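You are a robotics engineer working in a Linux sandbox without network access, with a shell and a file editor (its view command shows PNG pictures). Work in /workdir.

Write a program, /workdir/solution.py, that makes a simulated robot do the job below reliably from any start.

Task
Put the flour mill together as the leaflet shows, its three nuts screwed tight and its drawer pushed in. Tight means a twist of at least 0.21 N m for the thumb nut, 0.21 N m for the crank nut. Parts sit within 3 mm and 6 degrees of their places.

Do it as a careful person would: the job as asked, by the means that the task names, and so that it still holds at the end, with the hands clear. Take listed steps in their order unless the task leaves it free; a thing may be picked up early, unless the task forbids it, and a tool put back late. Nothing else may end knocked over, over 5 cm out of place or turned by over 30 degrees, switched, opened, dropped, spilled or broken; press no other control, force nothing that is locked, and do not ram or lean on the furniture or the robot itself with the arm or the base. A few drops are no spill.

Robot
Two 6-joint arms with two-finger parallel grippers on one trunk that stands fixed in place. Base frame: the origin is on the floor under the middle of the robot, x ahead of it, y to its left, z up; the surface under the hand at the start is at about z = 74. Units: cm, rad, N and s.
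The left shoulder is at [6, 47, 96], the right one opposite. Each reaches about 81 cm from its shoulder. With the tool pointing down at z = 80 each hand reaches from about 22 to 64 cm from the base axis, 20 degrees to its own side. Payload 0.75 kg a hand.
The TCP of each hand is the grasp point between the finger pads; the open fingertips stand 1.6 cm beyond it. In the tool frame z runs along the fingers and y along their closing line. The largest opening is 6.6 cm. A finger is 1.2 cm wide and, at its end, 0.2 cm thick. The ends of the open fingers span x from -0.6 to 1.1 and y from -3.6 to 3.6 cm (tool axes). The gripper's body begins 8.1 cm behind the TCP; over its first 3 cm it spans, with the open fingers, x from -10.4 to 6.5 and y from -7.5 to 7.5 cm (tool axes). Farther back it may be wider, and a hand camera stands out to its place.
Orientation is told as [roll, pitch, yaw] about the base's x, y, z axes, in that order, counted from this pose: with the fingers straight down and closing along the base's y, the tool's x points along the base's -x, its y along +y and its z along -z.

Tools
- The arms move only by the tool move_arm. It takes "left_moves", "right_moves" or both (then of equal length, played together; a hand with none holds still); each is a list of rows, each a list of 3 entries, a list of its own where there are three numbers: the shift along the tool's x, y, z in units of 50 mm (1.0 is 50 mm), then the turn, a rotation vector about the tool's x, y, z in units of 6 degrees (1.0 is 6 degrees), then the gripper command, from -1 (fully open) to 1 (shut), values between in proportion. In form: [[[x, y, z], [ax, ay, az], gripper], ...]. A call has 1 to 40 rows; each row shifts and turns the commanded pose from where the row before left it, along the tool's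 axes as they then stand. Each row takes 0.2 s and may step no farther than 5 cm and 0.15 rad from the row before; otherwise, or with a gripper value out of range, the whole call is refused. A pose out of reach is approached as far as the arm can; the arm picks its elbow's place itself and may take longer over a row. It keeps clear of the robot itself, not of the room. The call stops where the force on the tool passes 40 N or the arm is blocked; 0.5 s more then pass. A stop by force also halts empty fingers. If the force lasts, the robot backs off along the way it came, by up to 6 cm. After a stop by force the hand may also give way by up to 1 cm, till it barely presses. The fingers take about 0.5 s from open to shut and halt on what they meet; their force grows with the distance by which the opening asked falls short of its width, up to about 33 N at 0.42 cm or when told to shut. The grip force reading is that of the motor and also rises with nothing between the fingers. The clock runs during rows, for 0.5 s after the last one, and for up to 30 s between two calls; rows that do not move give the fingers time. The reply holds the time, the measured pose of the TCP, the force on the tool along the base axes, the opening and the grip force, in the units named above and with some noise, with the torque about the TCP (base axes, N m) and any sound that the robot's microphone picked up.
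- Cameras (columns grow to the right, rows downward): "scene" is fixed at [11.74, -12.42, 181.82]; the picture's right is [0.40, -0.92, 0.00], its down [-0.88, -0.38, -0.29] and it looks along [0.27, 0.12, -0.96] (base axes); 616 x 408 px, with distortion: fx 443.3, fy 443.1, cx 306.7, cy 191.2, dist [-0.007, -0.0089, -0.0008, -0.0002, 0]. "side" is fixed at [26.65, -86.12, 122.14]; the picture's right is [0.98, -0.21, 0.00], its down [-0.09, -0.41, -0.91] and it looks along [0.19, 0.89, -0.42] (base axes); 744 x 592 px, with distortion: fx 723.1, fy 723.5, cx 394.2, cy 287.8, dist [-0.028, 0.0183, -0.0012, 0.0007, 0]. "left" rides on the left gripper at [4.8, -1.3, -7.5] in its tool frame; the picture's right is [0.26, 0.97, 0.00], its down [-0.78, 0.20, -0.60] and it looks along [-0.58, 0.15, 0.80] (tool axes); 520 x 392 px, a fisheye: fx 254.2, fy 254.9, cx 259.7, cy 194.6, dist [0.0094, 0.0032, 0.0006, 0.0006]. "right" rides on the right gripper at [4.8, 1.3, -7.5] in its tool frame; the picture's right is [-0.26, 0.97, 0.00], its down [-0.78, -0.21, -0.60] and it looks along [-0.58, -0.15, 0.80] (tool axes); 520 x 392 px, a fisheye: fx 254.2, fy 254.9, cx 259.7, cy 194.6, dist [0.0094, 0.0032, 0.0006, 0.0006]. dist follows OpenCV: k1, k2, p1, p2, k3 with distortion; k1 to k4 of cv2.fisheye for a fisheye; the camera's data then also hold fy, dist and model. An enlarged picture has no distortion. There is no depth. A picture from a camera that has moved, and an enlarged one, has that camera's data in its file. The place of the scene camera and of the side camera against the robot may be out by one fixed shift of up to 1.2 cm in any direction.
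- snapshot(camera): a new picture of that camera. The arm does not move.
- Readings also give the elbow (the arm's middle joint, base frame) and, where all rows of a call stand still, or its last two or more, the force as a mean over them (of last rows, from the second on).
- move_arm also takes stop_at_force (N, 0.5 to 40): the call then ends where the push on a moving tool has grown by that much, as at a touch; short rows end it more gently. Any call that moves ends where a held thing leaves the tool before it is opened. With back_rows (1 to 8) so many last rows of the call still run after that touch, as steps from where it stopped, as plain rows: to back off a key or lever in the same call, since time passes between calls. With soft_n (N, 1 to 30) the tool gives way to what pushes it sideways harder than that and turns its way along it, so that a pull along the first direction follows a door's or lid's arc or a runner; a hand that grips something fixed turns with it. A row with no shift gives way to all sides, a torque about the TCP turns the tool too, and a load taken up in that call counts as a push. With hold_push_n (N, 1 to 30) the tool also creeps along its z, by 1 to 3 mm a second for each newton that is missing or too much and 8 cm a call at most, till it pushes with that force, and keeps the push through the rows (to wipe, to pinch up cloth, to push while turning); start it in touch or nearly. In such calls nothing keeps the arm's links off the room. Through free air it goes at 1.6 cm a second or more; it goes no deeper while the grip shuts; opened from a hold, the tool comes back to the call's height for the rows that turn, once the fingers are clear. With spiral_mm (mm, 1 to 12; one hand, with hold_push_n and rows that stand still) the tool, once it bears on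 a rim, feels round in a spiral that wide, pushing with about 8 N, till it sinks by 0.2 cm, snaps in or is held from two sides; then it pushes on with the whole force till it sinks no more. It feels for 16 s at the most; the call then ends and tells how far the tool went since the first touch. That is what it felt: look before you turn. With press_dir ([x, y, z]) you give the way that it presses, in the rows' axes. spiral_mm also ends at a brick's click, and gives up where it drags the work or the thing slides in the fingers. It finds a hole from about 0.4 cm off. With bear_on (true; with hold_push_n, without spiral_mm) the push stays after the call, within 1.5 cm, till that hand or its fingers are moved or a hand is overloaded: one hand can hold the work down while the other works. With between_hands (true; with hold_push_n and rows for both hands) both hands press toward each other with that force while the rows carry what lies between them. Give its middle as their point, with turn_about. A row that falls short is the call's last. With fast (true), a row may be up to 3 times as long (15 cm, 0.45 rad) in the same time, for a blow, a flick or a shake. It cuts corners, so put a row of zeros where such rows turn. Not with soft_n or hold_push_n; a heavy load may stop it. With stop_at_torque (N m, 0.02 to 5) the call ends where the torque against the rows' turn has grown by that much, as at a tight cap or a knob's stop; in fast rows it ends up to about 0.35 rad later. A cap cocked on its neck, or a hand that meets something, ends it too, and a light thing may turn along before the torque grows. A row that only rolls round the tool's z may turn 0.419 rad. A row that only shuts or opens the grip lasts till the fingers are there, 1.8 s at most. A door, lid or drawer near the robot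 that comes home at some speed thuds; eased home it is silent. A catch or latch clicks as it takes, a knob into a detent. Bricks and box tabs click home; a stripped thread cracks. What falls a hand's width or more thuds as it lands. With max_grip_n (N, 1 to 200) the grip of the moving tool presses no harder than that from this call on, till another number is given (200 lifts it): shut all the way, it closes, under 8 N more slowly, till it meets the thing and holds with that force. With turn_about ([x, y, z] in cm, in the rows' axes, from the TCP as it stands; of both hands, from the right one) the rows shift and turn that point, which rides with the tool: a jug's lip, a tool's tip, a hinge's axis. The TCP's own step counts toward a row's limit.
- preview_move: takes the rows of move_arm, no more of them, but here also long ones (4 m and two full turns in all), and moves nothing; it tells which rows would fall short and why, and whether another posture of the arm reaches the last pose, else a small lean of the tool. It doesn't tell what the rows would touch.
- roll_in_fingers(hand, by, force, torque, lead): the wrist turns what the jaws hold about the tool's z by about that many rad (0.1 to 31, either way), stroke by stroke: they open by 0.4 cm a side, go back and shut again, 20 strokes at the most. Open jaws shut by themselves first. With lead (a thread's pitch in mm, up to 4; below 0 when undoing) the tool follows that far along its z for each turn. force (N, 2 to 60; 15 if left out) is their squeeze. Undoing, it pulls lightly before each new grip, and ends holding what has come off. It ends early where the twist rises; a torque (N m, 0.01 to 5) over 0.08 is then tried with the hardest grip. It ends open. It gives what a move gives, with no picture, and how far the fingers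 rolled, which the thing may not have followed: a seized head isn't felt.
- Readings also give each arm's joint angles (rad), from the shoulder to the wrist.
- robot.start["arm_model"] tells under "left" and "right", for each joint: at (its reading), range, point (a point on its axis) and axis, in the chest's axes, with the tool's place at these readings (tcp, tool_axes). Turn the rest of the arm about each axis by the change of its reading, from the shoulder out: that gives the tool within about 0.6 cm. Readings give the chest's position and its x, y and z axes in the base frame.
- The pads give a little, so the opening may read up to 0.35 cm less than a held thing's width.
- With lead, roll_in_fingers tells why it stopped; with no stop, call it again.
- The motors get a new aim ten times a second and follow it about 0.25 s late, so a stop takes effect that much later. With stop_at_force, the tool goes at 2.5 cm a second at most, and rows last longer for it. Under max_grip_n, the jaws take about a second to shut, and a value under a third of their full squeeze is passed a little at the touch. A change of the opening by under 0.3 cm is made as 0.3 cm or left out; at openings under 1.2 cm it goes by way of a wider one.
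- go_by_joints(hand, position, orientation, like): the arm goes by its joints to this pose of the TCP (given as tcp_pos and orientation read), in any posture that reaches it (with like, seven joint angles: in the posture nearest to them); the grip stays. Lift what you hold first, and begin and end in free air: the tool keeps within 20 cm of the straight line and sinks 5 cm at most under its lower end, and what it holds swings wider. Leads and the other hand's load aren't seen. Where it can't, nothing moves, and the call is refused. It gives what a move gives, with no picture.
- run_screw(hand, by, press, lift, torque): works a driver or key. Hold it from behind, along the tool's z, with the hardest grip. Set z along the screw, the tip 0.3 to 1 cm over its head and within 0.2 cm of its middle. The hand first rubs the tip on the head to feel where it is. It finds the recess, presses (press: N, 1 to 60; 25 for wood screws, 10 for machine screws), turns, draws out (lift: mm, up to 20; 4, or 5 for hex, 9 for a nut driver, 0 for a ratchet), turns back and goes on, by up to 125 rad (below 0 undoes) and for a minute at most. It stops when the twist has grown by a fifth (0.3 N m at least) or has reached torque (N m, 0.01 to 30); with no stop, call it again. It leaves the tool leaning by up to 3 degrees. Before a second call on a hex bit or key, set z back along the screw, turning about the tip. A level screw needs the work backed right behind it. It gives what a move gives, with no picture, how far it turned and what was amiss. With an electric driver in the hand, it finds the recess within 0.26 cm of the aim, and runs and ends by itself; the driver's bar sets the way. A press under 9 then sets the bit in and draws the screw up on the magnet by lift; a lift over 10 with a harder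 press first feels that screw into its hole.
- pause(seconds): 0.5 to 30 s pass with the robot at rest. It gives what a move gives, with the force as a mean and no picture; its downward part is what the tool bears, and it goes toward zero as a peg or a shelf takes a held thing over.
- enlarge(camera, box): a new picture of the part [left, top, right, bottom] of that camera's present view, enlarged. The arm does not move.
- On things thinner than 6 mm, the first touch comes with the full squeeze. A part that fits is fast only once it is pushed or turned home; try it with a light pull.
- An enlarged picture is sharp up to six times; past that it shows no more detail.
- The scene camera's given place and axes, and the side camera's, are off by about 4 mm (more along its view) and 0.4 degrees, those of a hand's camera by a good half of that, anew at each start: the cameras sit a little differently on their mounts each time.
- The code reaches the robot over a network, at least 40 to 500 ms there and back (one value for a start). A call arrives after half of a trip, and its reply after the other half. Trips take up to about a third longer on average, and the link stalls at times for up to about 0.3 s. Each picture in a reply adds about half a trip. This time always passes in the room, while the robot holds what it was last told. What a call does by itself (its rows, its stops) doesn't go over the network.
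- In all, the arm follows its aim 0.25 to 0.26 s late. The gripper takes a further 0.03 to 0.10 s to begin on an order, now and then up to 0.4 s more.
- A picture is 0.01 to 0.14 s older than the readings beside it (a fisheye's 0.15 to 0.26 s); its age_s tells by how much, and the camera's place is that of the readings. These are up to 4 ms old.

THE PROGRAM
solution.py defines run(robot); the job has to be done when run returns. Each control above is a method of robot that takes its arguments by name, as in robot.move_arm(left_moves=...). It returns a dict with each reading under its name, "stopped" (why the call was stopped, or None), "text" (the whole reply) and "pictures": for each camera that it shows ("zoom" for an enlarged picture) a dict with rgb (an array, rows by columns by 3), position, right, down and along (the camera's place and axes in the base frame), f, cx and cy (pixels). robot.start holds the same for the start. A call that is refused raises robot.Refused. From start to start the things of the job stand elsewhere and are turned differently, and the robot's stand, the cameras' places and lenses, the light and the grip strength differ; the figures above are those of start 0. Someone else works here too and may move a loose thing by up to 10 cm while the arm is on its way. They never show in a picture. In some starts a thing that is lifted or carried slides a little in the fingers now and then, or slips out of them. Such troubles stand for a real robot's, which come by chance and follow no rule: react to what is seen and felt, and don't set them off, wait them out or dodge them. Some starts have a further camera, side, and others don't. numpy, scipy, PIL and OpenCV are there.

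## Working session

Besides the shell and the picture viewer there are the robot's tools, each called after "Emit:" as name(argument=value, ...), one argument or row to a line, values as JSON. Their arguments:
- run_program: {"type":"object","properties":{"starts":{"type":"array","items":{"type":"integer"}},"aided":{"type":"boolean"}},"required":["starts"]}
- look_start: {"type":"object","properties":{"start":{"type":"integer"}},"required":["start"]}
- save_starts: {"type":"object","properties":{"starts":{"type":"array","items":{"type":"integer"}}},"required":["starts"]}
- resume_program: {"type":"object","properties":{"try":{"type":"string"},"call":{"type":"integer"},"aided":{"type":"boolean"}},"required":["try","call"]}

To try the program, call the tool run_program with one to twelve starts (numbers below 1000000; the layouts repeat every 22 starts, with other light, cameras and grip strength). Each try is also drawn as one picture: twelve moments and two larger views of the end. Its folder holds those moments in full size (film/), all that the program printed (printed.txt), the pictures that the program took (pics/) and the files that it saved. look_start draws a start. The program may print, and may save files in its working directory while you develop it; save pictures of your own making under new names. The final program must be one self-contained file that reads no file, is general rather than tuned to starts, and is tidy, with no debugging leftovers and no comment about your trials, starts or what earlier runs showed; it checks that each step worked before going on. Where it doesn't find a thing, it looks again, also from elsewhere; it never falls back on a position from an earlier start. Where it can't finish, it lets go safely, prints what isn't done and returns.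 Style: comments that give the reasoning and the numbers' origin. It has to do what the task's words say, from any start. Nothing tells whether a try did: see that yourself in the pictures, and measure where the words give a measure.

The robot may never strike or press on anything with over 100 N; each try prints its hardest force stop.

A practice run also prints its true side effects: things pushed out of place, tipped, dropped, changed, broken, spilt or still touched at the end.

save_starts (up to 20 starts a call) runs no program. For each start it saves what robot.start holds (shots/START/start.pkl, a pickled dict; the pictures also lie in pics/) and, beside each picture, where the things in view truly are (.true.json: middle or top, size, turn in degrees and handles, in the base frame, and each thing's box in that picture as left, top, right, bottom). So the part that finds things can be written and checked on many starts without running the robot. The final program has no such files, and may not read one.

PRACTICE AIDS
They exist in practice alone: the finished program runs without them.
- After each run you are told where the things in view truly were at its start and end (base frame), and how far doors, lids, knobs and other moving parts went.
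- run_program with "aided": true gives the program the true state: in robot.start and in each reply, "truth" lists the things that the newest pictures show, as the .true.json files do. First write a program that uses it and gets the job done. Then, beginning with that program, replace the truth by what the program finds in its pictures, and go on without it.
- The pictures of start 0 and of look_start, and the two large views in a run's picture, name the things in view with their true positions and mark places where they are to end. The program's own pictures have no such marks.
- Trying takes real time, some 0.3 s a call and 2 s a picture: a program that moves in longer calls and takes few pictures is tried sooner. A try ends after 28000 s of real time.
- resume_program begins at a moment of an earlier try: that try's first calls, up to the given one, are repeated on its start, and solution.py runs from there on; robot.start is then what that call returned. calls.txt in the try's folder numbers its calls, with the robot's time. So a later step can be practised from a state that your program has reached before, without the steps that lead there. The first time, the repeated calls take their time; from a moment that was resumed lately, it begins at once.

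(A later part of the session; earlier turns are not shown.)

```bash
cd /workdir; cat src/81_find.py
```

```text
# ---------------------------------------------------------------------------
# Finding things: their outlines and colours are slid over a picture, and the
# best guesses are checked in enlargements
# ---------------------------------------------------------------------------

KIT = ["base", "board", "leaflet", "housing", "drawer", "crank", "hopper", "bridge", "burr", "crank nut",
       "spindle", "spacer", "spacer", "bushing", "bushing", "thumb nut", "thumb nut"]
# The board's pegs, holes and battens, as the places of the parts' feet in its axes.
BOARD_TOP = 2.0
SLOTS = {"bushing": [(-3, 0, BOARD_TOP), (-9, 0, BOARD_TOP)], "spacer": [(-3, 7.5, BOARD_TOP), (-9, 7.5, BOARD_TOP)],
         "burr": [(4.5, -0.5, BOARD_TOP)], "crank nut": [(9, -7, BOARD_TOP)], "spindle": [(7, 7, 0.4)],
         "bridge": [(-3, -7.5, 2.7)]}
# Colours against the table's, as logarithms: brightness, red over green, green over blue; and their spread.
BARE = (0, 0, 0), (0.3, 0.1, 0.12)
BLACK = (-0.9, -0.05, -0.08), (0.4, 0.15, 0.2)
STEEL = (-0.3, 0.05, 0.05), (0.6, 0.25, 0.3)      # it mirrors what is around it
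WOOD = (-0.15, 0.2, 0.33), (0.35, 0.12, 0.17)
BRASS = (-0.1, 0.12, 0.8), (0.6, 0.17, 0.35)
# A second colour is that of a knob.
COLOURS = {"base": [BLACK], "housing": [BLACK], "bridge": [BLACK], "crank nut": [BLACK], "board": [WOOD],
           "burr": [STEEL], "spindle": [STEEL], "spacer": [STEEL], "thumb nut": [BRASS],
           "drawer": [((-0.55, 0.28, 0.35), (0.5, 0.17, 0.2)), BRASS], "crank": [((-0.6, 0.8, 0), (0.6, 0.35, 0.2)), WOOD],
           "hopper": [((-0.8, 1.1, 0.1), (0.7, 0.45, 0.3))], "bushing": [((0.35, -0.02, 0), (0.3, 0.12, 0.17))],
           "leaflet": [((0.4, -0.03, -0.05), (0.3, 0.12, 0.2))]}
AREA = (24, 78), (-70, 56)      # x and y: what the arms can reach of the table, and the leaflet behind it
GUESSED = sigmas((0.5, 0.5, 0.6), (0.5, 0.5, 4))


def spots(xs, ys, spacing):
    xs, ys = (np.linspace(low, high, math.ceil((high - low) / spacing) + 1) for low, high in (xs, ys))
    return np.array(block(xs, ys, (TABLE,)))


def colours_at(picture, points):
    """The colours at those of the points in the room that are in the picture."""
    seen = apply(inverse(picture.camera.pose), points)
    pixels = picture.project(seen)
    x, y = np.round(pixels[picture.holds(pixels) & (seen[:, 2] > 0)]).astype(int).T
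    return picture.rgb[y, x].astype(np.float32)


def table_colour(picture):
    """Most of the area near the robot is bare table, whatever the light."""
    return np.median(colours_at(picture, spots((34, 56), (-45, 20), 1.0)), 0)


def likeness(rgb, white, colour):
    red, green, blue = np.moveaxis(np.log((rgb + 6.0) / (white + 6.0)), -1, 0)
    off = (np.stack([(red + green + blue) / 3, red - green, green - blue], -1) - colour[0]) / colour[1]
    return np.exp(-0.5 * np.square(off).sum(-1)).astype(np.float32)


def coats(thing, seen, most):
    """For each of its colours, points on the thing's visible faces; `seen` is its pose in the camera's axes."""
    cloud = thing.cloud
    on_knob = {"crank": cloud[:, 2] > 2.2, "drawer": cloud[:, 1] < -4.8}.get(thing.kind, np.zeros(len(cloud), bool))
    groups = [points[::len(points) // most + 1] for points in (cloud[~on_knob], cloud[on_knob]) if len(points)]
    triangles = apply(seen, thing.mesh.triangles)
    return [points[~hidden(apply(seen, points), triangles, 0.25)] for points in groups]


def blend(body, knob=None):
    """A thing is only as likely as both of its colours are."""
    return body if knob is None else body ** 0.7 * (knob + 0.02) ** 0.3


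def ring_around(pixels, pad, count=30):
    corners = pixels[ConvexHull(pixels, qhull_options="QJ").vertices]
    sides = np.roll(corners, -1, 0) - corners
    length = np.linalg.norm(sides, axis=1)
    marks = (np.arange(count) + 0.5) * length.sum() / count
    k = np.searchsorted(np.cumsum(length), marks)
    along = unit(sides[k])
    return corners[k] + (marks - (np.cumsum(length) - length)[k])[:, None] * along + pad * along[:, ::-1] * (1, -1)


class Search:
    """Looking for things in what one camera sees from where it is now."""

    def __init__(self, world, name):
        self.world, self.name = world, name
        self.whole = world.shoot(name)
        self.white = table_colour(self.whole)

    def ground(self, place):
        """The height of what is under a place: the table or the board."""
        on_board = any(board.known and (np.abs(apply(inverse(board.pose), place)[:2]) < (12.5, 11)).all()
                       for board in self.world.all("board"))
        return TABLE + BOARD_TOP * on_board

    def is_taken(self, thing, T):
        """Whether a known thing fills this place."""
        points = apply(T, thing.cloud[::3])
        for other in self.world.things:
            if other.known and other.kind != "board" and norm(other.pose[:3, 3] - T[:3, 3]) < 30:
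                apart = cKDTree(apply(other.pose, other.cloud)).query(points, distance_upper_bound=1)[0]
                if np.mean(apart < 0.5) > 0.25:
                    return True
        return False

    def slid(self, picture, colours, thing, T, reach):
        """The best score within `reach` cm of a pose, and the pose that has it."""
        eye = picture.camera.pose
        seen, shrink = inverse(eye) @ T, picture.width // colours[0].shape[1]
        middle = apply(seen, thing.mesh.middle)
        scale = picture.f / norm(middle)
        points, directions = outline(picture, thing.mesh, seen, None, max(2.0, 0.12 * scale * thing.mesh.radius), 100)
        if len(points) < 12:
            return 0.0, T
        edges, steps = slide_scores(picture, *in_picture(picture, seen, points, directions), reach * scale, shrink)

        def share(layer, pixels):
            return slide([layer] * len(pixels), pixels, reach * scale, shrink)[0] if len(pixels) else 0.3
        inside = blend(*[share(layer, picture.project(apply(seen, points)))
                         for layer, points in zip(colours, coats(thing, seen, 70))])
        outside = share(colours[0], ring_around(picture.project(apply(seen, points)), 0.4 * scale + 2 * shrink))
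        scores = (edges + 0.05) * (inside + 0.05) * (1 - 0.7 * outside)
        row, column = np.unravel_index(scores.argmax(), scores.shape)
        ray = eye[:3, :3] @ picture.ray(picture.project(middle) + steps[[column, row]])
        before = apply(eye, middle)
        return float(scores.max()), shifted(T, eye[:3, 3] + ray * (before[2] - eye[2, 3]) / min(ray[2], -0.05) - before)

    def colour_layers(self, picture, thing):
        """Where the picture has the thing's colours, other than on known things.

        It is shrunk so that a pixel is a twentieth of the thing's radius.
        """
        scale = picture.f / (picture.camera.pose[2, 3] - TABLE)
        shrink = int(np.clip(scale * thing.mesh.radius / 20, 1, 4))
        size = picture.width // shrink, picture.height // shrink
        small, free = cv2.resize(picture.rgb, size, interpolation=cv2.INTER_AREA), np.ones(size[::-1], np.uint8)
        for other in self.world.things:
            if other.known and other.kind != "board":
                corners = apply(other.seen_from(picture.camera)[0], other.mesh.triangles)
                for triangle in picture.project(corners[corners[:, :, 2].min(1) > 2]) / shrink:
                    cv2.fillConvexPoly(free, np.round(np.clip(triangle, -9999, 9999)).astype(np.int32), 0)
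        return [free * likeness(small, self.white, colour) for colour in COLOURS[thing.kind]]

    def in_slots(self, thing):
        colours = self.colour_layers(self.whole, thing)
        return [self.slid(self.whole, colours, thing, spun(board.pose, turn) @ pose(slot), 0.4)
                for board in self.world.all("board") if board.known
                for slot in SLOTS.get(thing.kind, ()) for turn in turns(2)]

    def anywhere(self, picture, thing):
        """Guesses from tiles so small that the thing looks alike all over each."""
        colours, mesh, eye = self.colour_layers(picture, thing), thing.mesh, picture.camera.pose
        tile = (eye[2, 3] - TABLE) / 10 + mesh.radius / 4
        fold = 2 if thing.kind == "base" else KINDS[thing.kind].fold
        yaws = np.arange(0, 2 * math.pi / fold, 2 * math.pi if fold == ROUND else max(0.6 / mesh.radius, 0.07))
        if thing.kind == "leaflet":      # it faces the robot
            yaws = np.arange(-110, -69, 4) * DEG
        guesses = []
        for spot in spots(*AREA, tile):
            spot[2] = self.ground(spot)
            around = spot + mesh.middle * UP + spots((-tile, tile), (-tile, tile), 0.4) * (1, 1, 0)
            if likeness(colours_at(picture, around), self.white, COLOURS[thing.kind][0]).sum() < 2 * mesh.radius:
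                continue
            for yaw in yaws:
                score, T = self.slid(picture, colours, thing, flat(*spot, yaw) @ pose(-mesh.middle * (1, 1, 0)), 0.7 * tile)
                middle = apply(T, mesh.middle)
                rise = self.ground(middle) - spot[2]
                guesses.append((score, shifted(T, rise * (eye[:3, 3] - middle) / (eye[2, 3] - middle[2]))))
        return [guess for guess in guesses if self.may_be_at(thing, guess[1][:3, 3])]

    def may_be_at(self, thing, place):
        """The leaflet stands behind the base, and a board to the right of the base belongs to another kit."""
        base = self.world.base
        ahead, to_left, _ = place - base.pose[:3, 3]
        return {"leaflet": base.known and ahead > 8, "board": base.known and to_left > 0}.get(thing.kind, True)

    def check(self, thing, guesses, most=5):
        """Enlarge the best guesses; True if the thing is at one of them."""
        world, found, tried = self.world, [], []
        for score, T in sorted(guesses, key=lambda guess: -guess[0])[:300]:
            if len(tried) == most or found and (found[0][0] > 0.9 or score < 0.6 * tried[0][0]):
                break
            if any(is_alike(thing, T, other) for _, other in tried) or self.is_taken(thing, T):
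                continue
            tried.append((score, T))
            thing.reset(None, T, GUESSED)
            picture = world.close_up(self.name, thing, border=1.5)
            match = picture and fit(picture, thing.mesh, thing.seen_from(picture.camera)[0], thing.wander(GUESSED),
                                    world.screens(picture.camera, thing))
            if match:
                there = T @ twist(match.twist)
                faces = zip(coats(thing, inverse(picture.camera.pose) @ there, 600), COLOURS[thing.kind])
                colour = blend(*[np.append(likeness(colours_at(picture, apply(there, points)), self.white, colour), 0.3).mean()
                                 for points, colour in faces])
                note('    guess', thing.kind, T[:3, 3], round(yaw_of(T) / DEG), 'score %.3f merit %.2f colour %.2f n %d' % (score, merit(match), colour, match.count))
                worth = merit(match) + 0.4 * colour      # under 0.4 where there is no such thing
                if worth > 0.47 and merit(match) > 0.3 and colour > 0.15:
                    found = sorted(found + [(worth, T, picture, match)], key=lambda hit: -hit[0])
        if found:
            _, T, picture, match = found[0]
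            # The guess came from the same camera, so only the height is known beforehand.
            doubt = 0.01 if T[2, 3] < TABLE + 0.1 else 0.05
            thing.reset(None, T, sigmas((10, 10, doubt), (0.1, 0.1, 1 if KINDS[thing.kind].fold == ROUND else 20)))
            world.accept(picture, thing, match)
            thing.known = True
        return thing.known

    def run(self):
        """First in the whole picture, then in enlargements of one stretch of the table after another."""
        world = self.world
        for thing in world.missing():
            self.check(thing, self.in_slots(thing), 1) or self.check(thing, self.anywhere(self.whole, thing))
        if world.missing() and not self.whole.camera.arm:
            pictures = [world.shoot(self.name, spots((x - 13, x + 13), (y - 13, y + 13), 6.5))
                        for x, y, _ in spots((34, 54), (-58, 44), 21)]
            for thing in world.missing():
                self.check(thing, [guess for picture in pictures if picture for guess in self.anywhere(picture, thing)])


def is_alike(thing, A, B):
    """Whether two poses are one guess."""
    turn = wrap(yaw_of(A) - yaw_of(B), 2 * math.pi / KINDS[thing.kind].fold)
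    return norm(apply(A, thing.mesh.middle) - apply(B, thing.mesh.middle)) < 1.5 and abs(turn) < 15 * DEG


def lookout(arm, target):
    """A pose well above everything, from which the hand's camera looks toward a place on the table."""
    way = (target - arm.shoulder) * (1, 1, 0)
    place = arm.shoulder + unit(way) * np.clip(norm(way) - 16, 25, 50)
    return pose((*place[:2], 101), tool_axes(math.atan2(way[1], way[0]), 8 * DEG))


def faces_front(world, picture):
    """From above the base's ends look alike; but its back is all wood, and its front has wood at the sides only.

    Returns up to 1 where the near end looks as it should, down to -1 where it does not, and 0 in doubt.
    """
    base = world.base
    seen = base.seen_from(picture.camera)[0]
    side = math.copysign(1, inverse(seen)[1, 3])
    screens = np.concatenate([world.screens(picture.camera, base), apply(seen, base.mesh.triangles)])

    def redness(xs):
        points = np.array(block(xs, (5.3 * side,), (1.7, 2.0, 2.3, 2.6, 2.9)))
        red, _, blue = colours_at(picture, apply(base.pose, points[~hidden(apply(seen, points), screens)])).T
        return np.median((red - blue) / (red + blue + 20)) if len(red) > 8 else np.nan
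    middle, sides = redness((-1.2, -0.6, 0, 0.6, 1.2)), redness((-6, -5, -4, 4, 5, 6))
    note('    redness', side, middle, sides)
    return float(side * np.clip(3 * (middle / sides - 0.6), -1, 1)) if sides > 0.12 and np.isfinite(middle) else 0.0


def get_bearings(world):
    """Let each hand see the base from afar, which takes out most of its arm's error before it goes near anything."""
    base = world.base
    park(world, *world.arms)
    votes = [faces_front(world, world.close_up("scene", base)), 0.3 * base.pose[0, 1]]   # in doubt it faces the robot
    for arm in world.arms:
        park(world, world.other(arm))
        arm.grip(WIDEST)
        travel(world, arm, lookout(arm, base.pose[:3, 3]))
        picture, seen = survey(world, arm, 48)
        if not seen.get(base):
            confirm(world, arm, base)
        votes.append(faces_front(world, picture))
    if sum(votes) < 0:
        base.relabel(math.pi)


def first_run(marks, flags, default):
    """The first mark from which on three flags are set."""
    return next((mark for k, mark in enumerate(marks) if sum(flags[k:k + 3]) == 3), default)


def mark_out(world):
    """Find the table's front edge, and the other kit to the right of ours, which also stands on a wooden board."""
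    points = np.concatenate([apply(thing.pose, thing.cloud) for thing in world.things if thing.kind != "leaflet"])[:, :2]
    park(world, *world.arms)
    picture, rows = world.shoot("scene"), np.arange(22, 45, 0.5)
    white = table_colour(picture)
    bare = [(likeness(colours_at(picture, spots((x, x), (-25, 20), 0.5)), white, BARE) > 0.3).sum() > 50 for x in rows]
    front = first_run(rows, bare, 45)
    picture, rows = survey(world, world.arms[1], 48)[0], points[:, 1].min() - np.arange(0.5, 25, 0.5)
    white = table_colour(picture)
    wood = [(likeness(colours_at(picture, spots((30, 66), (y, y), 0.5) + BOARD_TOP * UP), white, WOOD) > 0.15).sum() > 16
            for y in rows]
    note('  front', front, 'fence', round(rows[0], 1), first_run(rows, wood, None))
    fence_off(world, points, front, first_run(rows, wood, rows[0] - 4))


def fence_off(world, kit, front, edge):
    """What stands on the other board is up to 11 cm high, and begins 3 cm behind its edge."""
    world.table = ConvexHull(np.concatenate([kit, [(front + 3.5, -25), (front + 3.5, 20)]]))
    xs = np.arange(26, 70.0)
    world.fence = np.array(block(xs, edge - np.arange(3.0), TABLE + np.arange(3.0))
                           + block(xs, edge - np.array([2.5, 4, 6, 9]), TABLE + np.arange(12.0)))


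def find_all(world):
    """Find whatever is not known: from the fixed cameras, and then with the hands' cameras from above."""
    if not world.things:
        world.base = [world.add(kind, KINDS[kind].mesh()) for kind in KIT][0]
    if not world.missing():
        return
    facing = yaw_of(world.base.pose)
    park(world, *world.arms)
    for thing in world.things:     # one thing that has been moved may not be the only one
        if thing.known and thing.parent is None and world.look("scene", thing, PUSHED[:1]) is False:
            thing.known = False
    for name in ("scene", "side"):
        if world.missing() and name in world.cameras:
            Search(world, name).run()
    for y in (0, -25, 25, -50, 45):
        arm = world.arms[y < 0]
        if world.missing():
            park(world, world.other(arm))
            travel(world, arm, lookout(arm, np.array((44.0, y, TABLE))))
            survey(world, arm, 48)
            Search(world, arm.side).run()
    for thing in world.missing():
        if thing.kind not in ("board", "leaflet"):     # the job can be done without these
            raise Trouble(f"the {thing.kind} is nowhere to be seen")
        world.things.remove(thing)
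    if world.table is None:
        mark_out(world)
    elif abs(wrap(yaw_of(world.base.pose) - facing)) > math.pi / 2:
        world.base.relabel(math.pi)
```

```bash
cd /workdir; cat src/82_plan.py src/85_nuts.py
```

```text
# ---------------------------------------------------------------------------
# Which arm, and which hold
# ---------------------------------------------------------------------------

Plan = collections.namedtuple("Plan", "ease arm hold here there")   # here, there: the part's turns


def best_plan(here, there):
    """From each arm's options at two places, the best way from the one to the other, or None."""
    plans = [Plan(here[arm][hold][0] + there[arm][hold][0], arm, hold, here[arm][hold][1], there[arm][hold][1])
             for arm in here for hold in here[arm] if hold in there[arm]]
    return max(plans, key=lambda plan: plan.ease, default=None)


def spaces(world, *without):
    """Each arm's space once the other arm is parked."""
    return {arm: Space(world, arm, (world.other(arm), *without)) for arm in world.arms}


def both(world, thing, T, clear=LIFT, fold=None, without=()):
    return {arm: options(space, thing.kind, T, clear, fold) for arm, space in spaces(world, thing, *without).items()}


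def take(world, thing, plan, lift=LIFT):
    park(world, world.other(plan.arm))
    thing.relabel(plan.here)
    note('  take', thing.kind, plan.arm.side, plan.hold, round(plan.ease, 2), round(plan.here / DEG), round(plan.there / DEG))
    pick(world, plan.arm, thing, plan.hold, lift)


def free_places(world, thing, near, keep_off=()):
    """Upright poses on the bare table with room for the fingers, the nearest to a spot first."""
    others = [apply(t.pose, t.cloud) for t in world.things if t.known and t is not thing] + list(keep_off)
    taken = cKDTree(np.concatenate([*others, world.fence])[:, :2])
    fold = KINDS[thing.kind].fold
    for spot in sorted(itertools.product(np.arange(28, 58, 3.0), np.arange(-51, 43, 3.0)), key=lambda spot: math.dist(spot, near[:2])):
        for yaw in [0.0] if fold == ROUND else np.arange(0, 360 / fold, 22.5) * DEG:
            T = flat(*spot, TABLE, yaw) @ pose(-thing.mesh.middle * (1, 1, 0))
            points = apply(T, thing.cloud[::4])[:, :2]
            if world.on_table(points) and taken.query(points, distance_upper_bound=3)[0].min() > 2.0:
                yield T


def put_down(world, arm, place):
    """Set the held part on the table, feeling for it."""
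    thing, way = arm.held, Way(world, arm, inverse(world.base.pose) @ place)
    travel(world, arm, way.hand_at(2.0))
    survey(world, arm)
    world.look(arm.side, thing, slips(arm))
    way.go(0.7, free=True)
    way.sink(-0.6, 0.3, 0.0)
    let_go(world, arm, None)
    thing.reset(None, flat(*thing.pose[:2, 3], TABLE, yaw_of(thing.pose)), PUSHED[0])
    confirm(world, arm, thing)


def best_relay(world, thing, near, there=None, keep_off=()):
    """The best way to a free place near a spot, from which the part can go on with one of the options `there`.

    Returns (the ease of the worse half, the first half's plan, the place), or None.
    """
    here, room, found = both(world, thing, thing.pose), spaces(world, thing), []

    def plan_via(place, end):
        return {arm: options(room[arm], thing.kind, place, LIFT, among=end[arm]) for arm in world.arms}

    for place in free_places(world, thing, near, keep_off) if any(here.values()) else ():
        second = best_plan(plan_via(place, there), there) if there else Plan(0.0, *[None] * 4)
        first = second and best_plan(here, plan_via(place, here))
        if first:
            found.append((first.ease + second.ease, min(first.ease, second.ease), first, place))
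            if len(found) >= (8 if max(choice[1] for choice in found) > -2 else 30):
                break
    return max(found, key=lambda choice: choice[0])[1:] if found else None


def relay(world, thing, plan, place):
    note('  aside', thing.kind, place[:2, 3], round(yaw_of(place) / DEG))
    take(world, thing, plan)
    put_down(world, plan.arm, spun(place, plan.there))


MIDDLE = (36, 0)     # both arms reach this spot with room to turn the hand


def disc(x, y, radius):
    return np.concatenate([at_height(circle(r, x, y), TABLE) for r in np.arange(1, radius, 2)])


def nearest_loose(world, thing, points):
    """The other loose parts, by their distance from some points."""
    tree = cKDTree(points)
    loose = [t for t in world.things if t is not thing and t.parent is None and KINDS[t.kind].holds]
    return sorted(loose, key=lambda t: tree.query(apply(t.pose, t.cloud))[0].min())


def set_aside(world, thing, keep_off=(), depth=2):
    """Get a part out of the way, if possible not into the middle; or else a neighbour that hems it in."""
    for more in ([disc(*MIDDLE, 10)], []):
        found = best_relay(world, thing, thing.pose[:3, 3], keep_off=[*keep_off, *more])
        if found:
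            return relay(world, thing, *found[1:])
    make_room(world, thing, keep_off, depth)


def make_room(world, thing, keep_off=(), depth=2):
    """Where its neighbours keep the hands from a part, move the nearest of them."""
    def count(*without):
        return sum(map(len, both(world, thing, thing.pose, without=without).values()))

    near, now = nearest_loose(world, thing, apply(thing.pose, thing.cloud))[:3], count()
    for others in [[t] for t in near] + [near[:2], near] if depth else ():
        if count(*others) > now:
            return set_aside(world, others[0], [disc(*apply(thing.pose, thing.mesh.middle)[:2], 12), *keep_off], depth - 1)
    raise Trouble(f"no hand can get at the {thing.kind}")


def fetch(world, thing, goal, clear, fold=None):
    """Pick the part up in a hold that also suits its goal. Returns the arm, and the part's turn there.

    A part that lies the wrong way, or by the wrong arm, is first set down elsewhere.
    """
    there = both(world, thing, goal, clear, fold)
    if not any(there.values()):
        raise Trouble(f"no hand can reach the {thing.kind}'s place")
    for count in range(7):
        here = both(world, thing, thing.pose)
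        plan = best_plan(here, there)
        found = None if plan and (plan.ease > -2.7 or count > 1) else best_relay(world, thing, MIDDLE, there)
        if plan and (not found or found[0] < plan.ease + 1):
            take(world, thing, plan)
            return plan.arm, plan.there
        if not found and count % 3 == 0:     # it may take two relays
            found = best_relay(world, thing, MIDDLE, keep_off=[apply(thing.pose, thing.cloud)])
        if found:
            relay(world, thing, *found[1:])
        elif any(here.values()) and count % 3 == 1:     # the middle may be crowded
            for other in nearest_loose(world, thing, [(*MIDDLE, TABLE)])[:1]:
                set_aside(world, other, [disc(*MIDDLE, 14)])
        else:
            make_room(world, thing)
    raise Trouble(f"no hand can take the {thing.kind} to its place")


def lay_by(world, arm):
    """Set the held part down at the nearest place that the hand can get to as it holds it."""
    thing, space = arm.held, Space(world, arm)
    for place in free_places(world, thing, MIDDLE):
        for turn in turns(KINDS[thing.kind].fold):
            hand = spun(place, turn) @ inverse(thing.local)
            if (ease(space, [hand, backed(hand, 3.0), raised(hand, 2.0)], open_for(thing.kind)) or -9) > -1.5:
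                return put_down(world, arm, spun(place, turn))
    raise Trouble(f"there is no place to set the {thing.kind} down")
# ---------------------------------------------------------------------------
# Nuts. The hand cannot stand upright over the mill, which is too far away for
# that; so it stays tilted and swings about the thread's axis, stroke by stroke.
# ---------------------------------------------------------------------------

SWING_STEP = 7.5 * DEG
PITCH = 0.1          # of an M6 thread
Swing = collections.namedtuple("Swing", "merit hand first last")


def best_swing(world, arm, nut, without=(), also=()):
    """The best clockwise stroke, of 45 to 135 degrees, on a nut that sits on its thread; or None."""
    space, n = Space(world, arm, (nut, *without), also), round(2 * math.pi / SWING_STEP)
    axis = world.base.pose @ flat(*nut.local[:3, 3])
    swings = []
    for hand, toll in KINDS[nut.kind].holds.values():
        eases = [ease(space, [raised(spun(axis, k * SWING_STEP) @ hand, by) for by in (0, -0.3)], open_for(nut.kind))
                 for k in range(n)]
        for first, length in itertools.product(range(n), range(6, 19)):
            run = [eases[(first - k) % n] for k in range(length + 1)]
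            if None not in run:
                swings.append(Swing(2 * math.log(length) + 0.5 * (min(run) + np.mean(run)) - toll,
                                    hand, first * SWING_STEP, (first - length) * SWING_STEP))
    return max(swings, key=lambda swing: swing.merit, default=None)


class Spanner:
    """A hand at work on a nut whose seat is a pose in the base's axes."""

    def __init__(self, world, arm, nut, seat, swing):
        self.world, self.arm, self.nut, self.seat, self.hand = world, arm, nut, seat, swing.hand
        self.opening = open_for(nut.kind)
        # The twist is read about every 33 degrees, so that it is not always at the same spot of the nut's eight sides.
        self.marks = np.linspace(swing.first, swing.last, round((swing.first - swing.last) / (33 * DEG)) + 1)
        self.angle = swing.first
        self.gaps = []

    @property
    def height(self):
        return self.nut.local[2, 3] - self.seat[2, 3]

    def hand_at(self, angle, by=0.0):
        return self.world.base.pose @ flat(*self.seat[:2, 3], self.nut.local[2, 3] + by, angle) @ self.hand

    def swing(self, goal, by=0.0):
        """Returns the moment about the vertical (N m) at the end. Briskly, because a grip that slips creeps."""
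        angles = np.linspace(self.angle, goal, int(abs(goal - self.angle) / 0.13) + 2)[1:]
        self.angle = goal
        self.arm.follow([self.arm.need(self.hand_at(angle, by)) for angle in angles], self.arm.opening > 0)
        return self.arm.reply[self.arm.side + "_moment"][2]

    def look(self):
        """The mill creeps over the table under the side loads of the strokes."""
        world, nut = self.world, self.nut
        world.base.loosen(sigmas((0.04, 0.04, 0), (0, 0, 0.3)))
        nut.loosen(sigmas((0, 0, 0.04), 0))
        world.belief.forget(nut.index[5:], [10 * DEG])
        picture = world.close_up(self.arm.side, nut, border=2.0)
        world.see(picture, world.base, PUSHED)
        if not world.see(picture, nut, (sigmas((0.01, 0.01, 0.3), 0.1),)):
            raise Trouble(f"the {nut.kind} is not seen on its thread")

    def turn(self, mark):
        """With the nut gripped, go on to the mark; returns the moment there."""
        sunk = min(PITCH * (self.angle - mark) / (2 * math.pi), max(self.height, 0))
        self.nut.local = flat(*self.nut.local[:3, 3] - sunk * UP, mark)
        return self.swing(mark, -0.15)     # bearing down a little starts the thread

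    def stroke(self, idle, near):
        """Grip and turn once. Near the seat, add up the signs that the nut is tight; 1 is enough.

        A moment is read to about 0.1 N m, so it takes one of 0.45, or two of 0.33, or three of 0.29.
        From about 0.33 on, the nut's corners force the fingers apart or the nut out of them.
        """
        arm, nut = self.arm, self.nut
        close_in(arm, self.hand_at(self.angle), 0.15)
        shut_on(arm, nut, KINDS[nut.kind].width)
        for mark, bias in list(zip(self.marks[1:], idle))[0 if near else -1:]:
            try:
                moment = self.turn(mark) - bias
            except Trouble:
                if not near or arm.gap > 1.0:     # anything but the nut's slipping out
                    raise
                moment = 0.0
            forced = arm.gap - np.median(self.gaps) if near and self.gaps else 0.0
            self.gaps.append(arm.gap)
            nut.tightness += 4 * max(0.0, moment - 0.2) + 0.4 * (abs(forced) > 0.07)
            note('   stroke', 'h %.2f gap %.2f twist %.2f tight %.2f' % (self.height, arm.gap, moment, nut.tightness))
            if nut.tightness >= 1 or forced < -0.15:
                return


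def screw_down(world, arm, nut, seat, swing):
    """Run the nut down and tighten it, till the fingers feel well over the 0.21 N m that are asked for."""
    spanner = Spanner(world, arm, nut, seat, swing)
    marks = spanner.marks
    arm.grip(spanner.opening)
    travel(world, arm, backed(spanner.hand_at(marks[0]), 3.0))
    survey(world, arm)
    spanner.look()
    arm.follow(arm.line(spanner.hand_at(marks[0]), 0.6))
    # The joints' own friction shows in the moment; a stroke with open fingers tells how much of it.
    idle = [spanner.swing(mark) for mark in marks[1:]]
    note('   swing', arm.side, marks / DEG, 'idle', np.array(idle))
    turned, start = 0.0, spanner.height
    for count in itertools.count():
        spanner.swing(marks[0])
        near = spanner.height < 0.15
        if near or count % 2 == 0:
            spanner.look()
        if turned > (start - max(spanner.height, 0)) / PITCH * 2 * math.pi + 6 * math.pi:
            raise Trouble(f"the {nut.kind} turns, but does not draw tight")
        turned += marks[0] - marks[-1]
        spanner.stroke(idle, near)
        if nut.tightness >= 1:
            break
        arm.grip(spanner.opening)
    withdraw(arm, spanner.opening)
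    spanner.look()
    if spanner.height > 0.25:
        nut.tightness = 0.0
        raise Trouble(f"the {nut.kind} binds above its seat")


def tighten_thumb_nut(world, nut, seat):
    swings = [(best_swing(world, arm, nut, (world.other(arm),)), arm) for arm in world.arms]
    swing, arm = max(swings, key=lambda pair: pair[0].merit if pair[0] else -np.inf)
    if not swing:
        raise Trouble("no hand can turn the thumb nut")
    park(world, world.other(arm))
    screw_down(world, arm, nut, seat, swing)
```

```bash
cd /workdir; cat src/87_crank.py src/88_base.py
```

```text
# ---------------------------------------------------------------------------
# The crank by its knob, and the drawer's last push
# ---------------------------------------------------------------------------

KNOB_WIDTH, KNOB_HOLDS = 2.6, pinches((CRANK_ARM, 0, 4.0), (35, 42, 25))


def arc(first, last, step=SWING_STEP):
    return np.linspace(first, last, int(abs(last - first) / step) + 2)


def crank_at(world, angle):
    return world.base.pose @ flat(0, 0, CRANK_FOOT, angle)


def knob_strokes(world, arm, crank, goal):
    """For each hold on the knob, how far it takes the crank toward the goal: (merit, hand, angles)."""
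    space, now = Space(world, arm, without=(crank, world.other(arm))), yaw_of(crank.local)
    short = wrap(goal - now)
    for (hand, toll), whole in itertools.product(KNOB_HOLDS.values(), (short, short - math.copysign(2 * math.pi, short))):
        start = crank_at(world, now) @ hand
        eases, angles = [ease(space, [start, backed(start, HOVER)], KNOB_WIDTH + 1.5)], [now]
        if eases[0] is None:
            continue
        for angle in arc(now, now + whole)[1:]:
            T = crank_at(world, angle) @ hand
            eases.append(ease(space, [T, backed(T, 3.0)], KNOB_WIDTH + 1.5))
            if eases[-1] is None or eases[-1] < -2.5:
                break
            angles.append(angle)
        left = abs(now + whole - angles[-1])
        if len(angles) > 1:
            yield min(eases[:len(angles)]) - toll - 2 * left - 3 * (left > 0.01), hand, angles


def grip_knob(world, arm, crank, hand):
    park(world, world.other(arm))
    reach_for(world, arm, crank, hand, KNOB_WIDTH + 1.5)
    shut_on(arm, crank, KNOB_WIDTH)


def seat_crank(world, crank, angle, doubt):
    """Till its nut is tight, the crank droops by up to 4 degrees on the square."""
    crank.reset(world.base, flat(0, 0, CRANK_FOOT, angle), sigmas(0.05, (1.0, 3.0, doubt)))


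def lead_crank(world, arm, crank, hand, first, last):
    """The burr drags and the arm is soft, so the hand is led on by as much as it stays behind."""
    angles = arc(first, last, 0.1)[1:]
    for _ in range(3):
        arm.follow([arm.need(crank_at(world, angle) @ hand) for angle in angles], free=False)
        x, y, _ = apply(inverse(world.base.pose) @ arm.pose @ inverse(hand), (CRANK_ARM, 0, 4.0))
        behind = wrap(last - math.atan2(y, x))
        note('      behind', behind / DEG)
        if abs(behind) < 1.0 * DEG:
            break
        angles = angles[-1] + np.clip(behind, -0.1, 0.1) * np.array([0.5, 0.9])
    arm.relax()
    world.base.loosen(PUSHED[0] / 3)
    seat_crank(world, crank, last - behind, 2)


def turn_crank(world, crank, goal, within):
    """Swing the crank to this angle in the base's axes; the hand turns with it, so that nothing slips."""
    for _ in range(6):
        if abs(wrap(goal - yaw_of(crank.local))) < within:
            return
        strokes = [(stroke, arm) for arm in world.arms for stroke in knob_strokes(world, arm, crank, goal)]
        if not strokes:
            break
        (_, hand, angles), arm = max(strokes, key=lambda pair: pair[0][0])
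        note('   crank', arm.side, round(angles[0] / DEG), round(angles[-1] / DEG))
        grip_knob(world, arm, crank, hand)
        lead_crank(world, arm, crank, hand, angles[0] + wrap(yaw_of(crank.local) - angles[0]), angles[-1])
        withdraw(arm, KNOB_WIDTH + 1.5)
        survey(world, arm)
        confirm(world, arm, crank)
    raise Trouble("the crank cannot be turned to its place")


def holding_plans(world, nut, holder):
    """How this hand can hold the knob while the other turns the nut: (merit, holder, the crank's angle, hand)."""
    crank, = world.all("crank")
    # The crank lies along the bridge, toward the holder; best where it is also to end.
    angle = 0.0 if apply(inverse(world.base.pose), holder.shoulder)[0] > 0 else math.pi
    arm = world.other(holder)
    space = Space(world, holder, (crank, arm))
    for hand, toll in KNOB_HOLDS.values():
        # The soft arm gives way by about 2 cm under the nut's twist.
        poses = [crank_at(world, angle - give) @ hand for give in (0, 2 / CRANK_ARM)]
        worth = ease(space, poses + [backed(poses[0], HOVER)], KNOB_WIDTH + 1.5)
        if worth is not None and worth > -1.5:
            clouds = [body_cloud(holder, holder.need(T), KNOB_WIDTH) for T in poses]
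            swing = best_swing(world, arm, nut, (crank, holder), clouds + [apply(crank_at(world, angle), crank.cloud)])
            if swing:
                yield swing.merit + worth - toll - 0.3 * angle, holder, angle, hand


def tighten_crank_nut(world, nut, seat):
    """The spindle would turn with the nut, so the other hand holds the crank meanwhile."""
    crank, = world.all("crank")
    plans = [plan for holder in world.arms for plan in holding_plans(world, nut, holder)]
    if not plans:
        raise Trouble("no hand can hold the crank while the other turns its nut")
    _, holder, angle, hand = max(plans, key=lambda plan: plan[0])
    turn_crank(world, crank, angle, 6 * DEG)
    grip_knob(world, holder, crank, hand)
    try:
        lead_crank(world, holder, crank, hand, angle + wrap(yaw_of(crank.local) - angle), angle)
        arm, given = world.other(holder), holder.need(crank_at(world, angle - 2 / CRANK_ARM) @ hand)
        swing = best_swing(world, arm, nut, also=[body_cloud(holder, given, KNOB_WIDTH)])
        if not swing:
            raise Trouble("there is no room to turn the crank nut")
        screw_down(world, arm, nut, seat, swing)
        park(world, arm)
    finally:
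        withdraw(holder, KNOB_WIDTH + 1.5)
        seat_crank(world, crank, yaw_of(crank.local), 6)
    confirm(world, holder, crank)


def push_drawer(world, drawer, seat):
    """Push the drawer home, with a fingertip on its front at either side of the knob."""
    plans = []
    for arm, tilt in itertools.product(world.arms, (42, 35, 48)):
        R = tool_axes(math.pi / 2, tilt * DEG)
        hand = pose((0, -3.81, 2.5) - R @ (FINGER[-1][1], 0, TIP), R)
        poses = [drawer.pose @ shifted(hand, (0, -1.0, 0)), world.base.pose @ seat @ shifted(hand, (0, -0.5, 0))]
        worth = ease(Space(world, arm, without=(drawer, world.other(arm))), poses, 4.0)
        if worth is not None:
            plans.append((worth - 0.1 * norm(arm.pose[:3, 3] - poses[0][:3, 3]), arm, hand))
    if not plans:
        raise Trouble("no hand can push the drawer")
    _, arm, hand = max(plans, key=lambda plan: plan[0])
    park(world, world.other(arm))
    reach_for(world, arm, drawer, shifted(hand, (0, -1.0, 0)), 4.0)
    inward = world.base.pose[:3, 1]
    for push in (2.0, 5.0, 9.0):     # the mill itself slides at about 15 N
        home = world.base.pose @ seat @ hand
        arm.follow(arm.line(shifted(home, 0.2 * inward), 0.35), False, push * inward, PAD)
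        arm.follow(arm.line(shifted(home, -2.0 * inward), 0.6), free=False)
        drawer.reset(world.base, seat, sigmas(0.08, 0.6))
        picture = world.close_up(arm.side, drawer, border=2.0)
        world.see(picture, world.base, PUSHED[:1])
        seen = world.see(picture, drawer, (sigmas((0.4, 0.4, 0.05), 1), sigmas((1.5, 1.5, 0.05), 1)))
        note('   drawer', push, seen, drawer.local[:3, 3] - seat[:3, 3])
        if seen and drawer.local[1, 3] > seat[1, 3] - 0.15:
            return
    raise Trouble("the drawer does not go home")
# ---------------------------------------------------------------------------
# Moving the base. It is too heavy to lift, but slides when led by a stud.
# ---------------------------------------------------------------------------

STUD_WIDTH, STUD_HOLDS = 0.65, pinches((0, 0, PLATE_TOP + 2.5), (42, 35, 50))
FOOT = np.array(block(np.linspace(-8.5, 8.5, 18), np.linspace(-6.2, 6.2, 13), (0,)))
RUN_IN = np.array(block((-4, 0, 4), np.linspace(-22, -7, 6), (0,)))     # the drawer's
# The steps that leave the wrist the least choice: where it may be, in the base's axes, and how far
# from a shoulder that may lie (cm, seen from above) with the elbow still bent by half a radian.
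WRISTS = [([(0, 14.9, 0), (0, -14.9, 0)], 55.8),      # housing
          ([(14.6, 0, 0), (-14.6, 0, 0)], 55.8),      # bridge
          ([(STUD_X, 0, 0)], 70.0), ([(-STUD_X, 0, 0)], 70.0),     # spacers, from any side
          ([(0, -20, 0)], 57.0)]                      # drawer


def footprint(thing):
    """The thing seen from above, as far as it is lower than the base's top."""
    cloud = apply(thing.pose, thing.cloud)
    return cKDTree(cloud[cloud[:, 2] < TABLE + 8, :2])


def crowds(outline, points, room):
    return outline.query(points[:, :2], distance_upper_bound=room)[0].min() < room


def awkwardness(world, T, fixtures):
    """How badly the base stands at T: mostly the cm by which the work lies beyond easy reach."""
    shoulders = np.array([arm.shoulder[:2] for arm in world.arms])

    def far(points):
        return np.linalg.norm(apply(T, points)[:, None, :2] - shoulders, axis=2)

    over = sum(max(0.0, far(points).min() - most) for points, most in WRISTS)
    over += np.maximum(far([(0, 0, 0)]) - 69.5, 0).sum()     # the crank's nut takes both hands
    over += 2 * max(0.0, SHELF_X + 1 - apply(T, (0, -24.3, 0))[0])     # the hand's camera, as it brings the drawer
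    return over + 20 * any(crowds(outline, apply(T, RUN_IN), 1.5) for outline in fixtures)


@functools.lru_cache(None)
def base_moves():
    """The moves in the base's own axes: (poses, the holds that can lead it so).

    One stud is led at a set angle to the studs' line; the other follows like a bicycle's rear wheel.
    The pads would slip, so the stud has to go the way they close.
    """
    moves = []
    for side in (-1, 1):
        hands = {name: (shifted(hand, (side * STUD_X, 0, 0)), toll) for name, (hand, toll) in STUD_HOLDS.items()}
        hands = [hands[name] for name in clear_of(base_mesh(), hands, 4.0)]
        for steer in np.arange(-120, 121, 30) * DEG:
            motion = side * np.array([math.cos(steer), math.sin(steer), 0])
            stud = pose((side * STUD_X, 0, 0))
            step = stud @ flat(*1.5 * motion, 1.5 * math.sin(steer) / (2 * STUD_X)) @ inverse(stud)
            fit = [(hand, toll + 8 * (1 - abs(hand[:3, 1] @ motion))) for hand, toll in hands if abs(hand[:3, 1] @ motion) > 0.85]
            moves += [([np.linalg.matrix_power(step, k) for k in range(count + 1)], fit) for count in (2, 3, 4, 5, 6, 8, 10)]
    return moves


def stud_hold(room, path, hands):
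    """The best (ease, arm, hand) to lead the base along, or None."""
    plans = []
    for space, (hand, toll) in itertools.product(room.values(), hands):
        worth = ease(space, [backed(path[-1] @ hand, 3.0), backed(path[0] @ hand, HOVER)] + [T @ hand for T in path], 4.0)
        if worth is not None and worth > -2.5:
            plans.append((worth - toll, space.arm, hand))
    return max(plans, key=lambda plan: plan[0], default=None)


def next_move(world):
    """The first of the one or two moves that help most for their trouble: (path, holds, the parts in the way), or None."""
    base, moves = world.base, base_moves()
    loose = {t: footprint(t) for t in world.things if KINDS[t.kind].holds and t.pose[2, 3] < TABLE + 0.2}
    fixtures = [footprint(t) for t in world.things if t.kind in ("board", "leaflet")]
    room, now = spaces(world, base, *loose), awkwardness(world, base.pose, fixtures)

    def toll(k):
        return 0.8 + 0.05 * len(moves[k][0])

    @functools.lru_cache(None)
    def end(chain):
        return end(chain[:-1]) @ moves[chain[-1]][0][-1] if chain else base.pose

    @functools.lru_cache(None)
    def in_the_way(chain):
        """The parts that the last move of the chain would meet; None if it cannot be made."""
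        path = [end(chain[:-1]) @ T for T in moves[chain[-1]][0]]
        swept = np.concatenate([apply(T, FOOT) for T in path[1:]])
        if world.on_table(swept[:, :2]) and not any(crowds(outline, swept, 0.8) for outline in fixtures):
            if stud_hold(room, path, moves[chain[-1]][1]):
                return frozenset(t for t, outline in loose.items() if crowds(outline, swept, 0.8))
        return None

    firsts = [(k,) for k in range(len(moves)) if now > 1.0 and in_the_way((k,)) is not None]
    chains = firsts + [first + (k,) for first in firsts for k in range(len(moves))]
    best = now, None
    for cost, chain in sorted((awkwardness(world, end(chain), fixtures) + sum(map(toll, chain)), chain) for chain in chains):
        if cost < best[0] and in_the_way(chain) is not None:
            best = min(best, (cost + 0.4 * len(in_the_way(chain[:1]) | in_the_way(chain)), chain), key=lambda pair: pair[0])
    if best[1] is None:
        return None
    note('base move', round(now, 1), round(best[0], 1), *[np.r_[end(best[1][:k + 1])[:2, 3], yaw_of(end(best[1][:k + 1])) / DEG] for k in range(len(best[1]))], [t.kind for t in in_the_way(best[1][:1])])
    poses, hands = moves[best[1][0]]
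    keep_off = [apply(end(best[1][:k]) @ T, FOOT) for k, move in enumerate(best[1]) for T in moves[move][0]]
    return [base.pose @ T for T in poses], hands, in_the_way(best[1][:1]), keep_off


def lead(arm, before, after, push):
    """Take the gripped stud from one pose of the hand to the next. Returns the push (N) that this took."""
    forward = unit(apply(after, PAD) - apply(before, PAD))
    while push < 30 and has_width(arm, STUD_WIDTH):
        arm.follow(arm.line(after, 0.6), False, push * forward, PAD)
        behind = arm.miss(after, PAD)[:3] @ forward
        note('   drag', round(push), round(behind, 2), arm.gap, arm.reply[arm.side + "_ft_force"])
        push += float(np.clip(3 * behind, -3, 4))
        if behind < 0.8:
            return push
    raise Trouble("the base does not slide")


def drag(world, arm, hand, path):
    """Lead the base along, as far as the arm gets; then find it anew."""
    base = world.base
    park(world, world.other(arm))
    reach_for(world, arm, base, hand, 4.0)
    shut_on(arm, base, STUD_WIDTH)
    path, push = [base.pose @ inverse(path[0]) @ T for T in path], 4.0
    try:
        for before, after in zip(path, path[1:]):
            if arm.angles_for(after @ hand, 0.05) is None:
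                break
            push = lead(arm, before @ hand, after @ hand, push)
            base.reset(None, after, PUSHED[1])
    finally:
        arm.relax()
        withdraw(arm, 4.0)
        park(world, arm)
        base.known = False
    find_all(world)


def place_base(world):
    """Where the base stands too far off for one arm, or with its opening turned away, move it first."""
    for _ in range(5):
        move = next_move(world)
        if not move:
            return
        path, hands, in_the_way, keep_off = move
        for thing in sorted(in_the_way, key=lambda thing: -thing.mesh.middle[2]):
            while crowds(footprint(thing), np.concatenate(keep_off), 0.8):
                set_aside(world, thing, keep_off)
        plan = stud_hold(spaces(world, world.base), path, hands)
        if not plan:
            raise Trouble("no hand can get at the base's studs")
        drag(world, *plan[1:], path)
```

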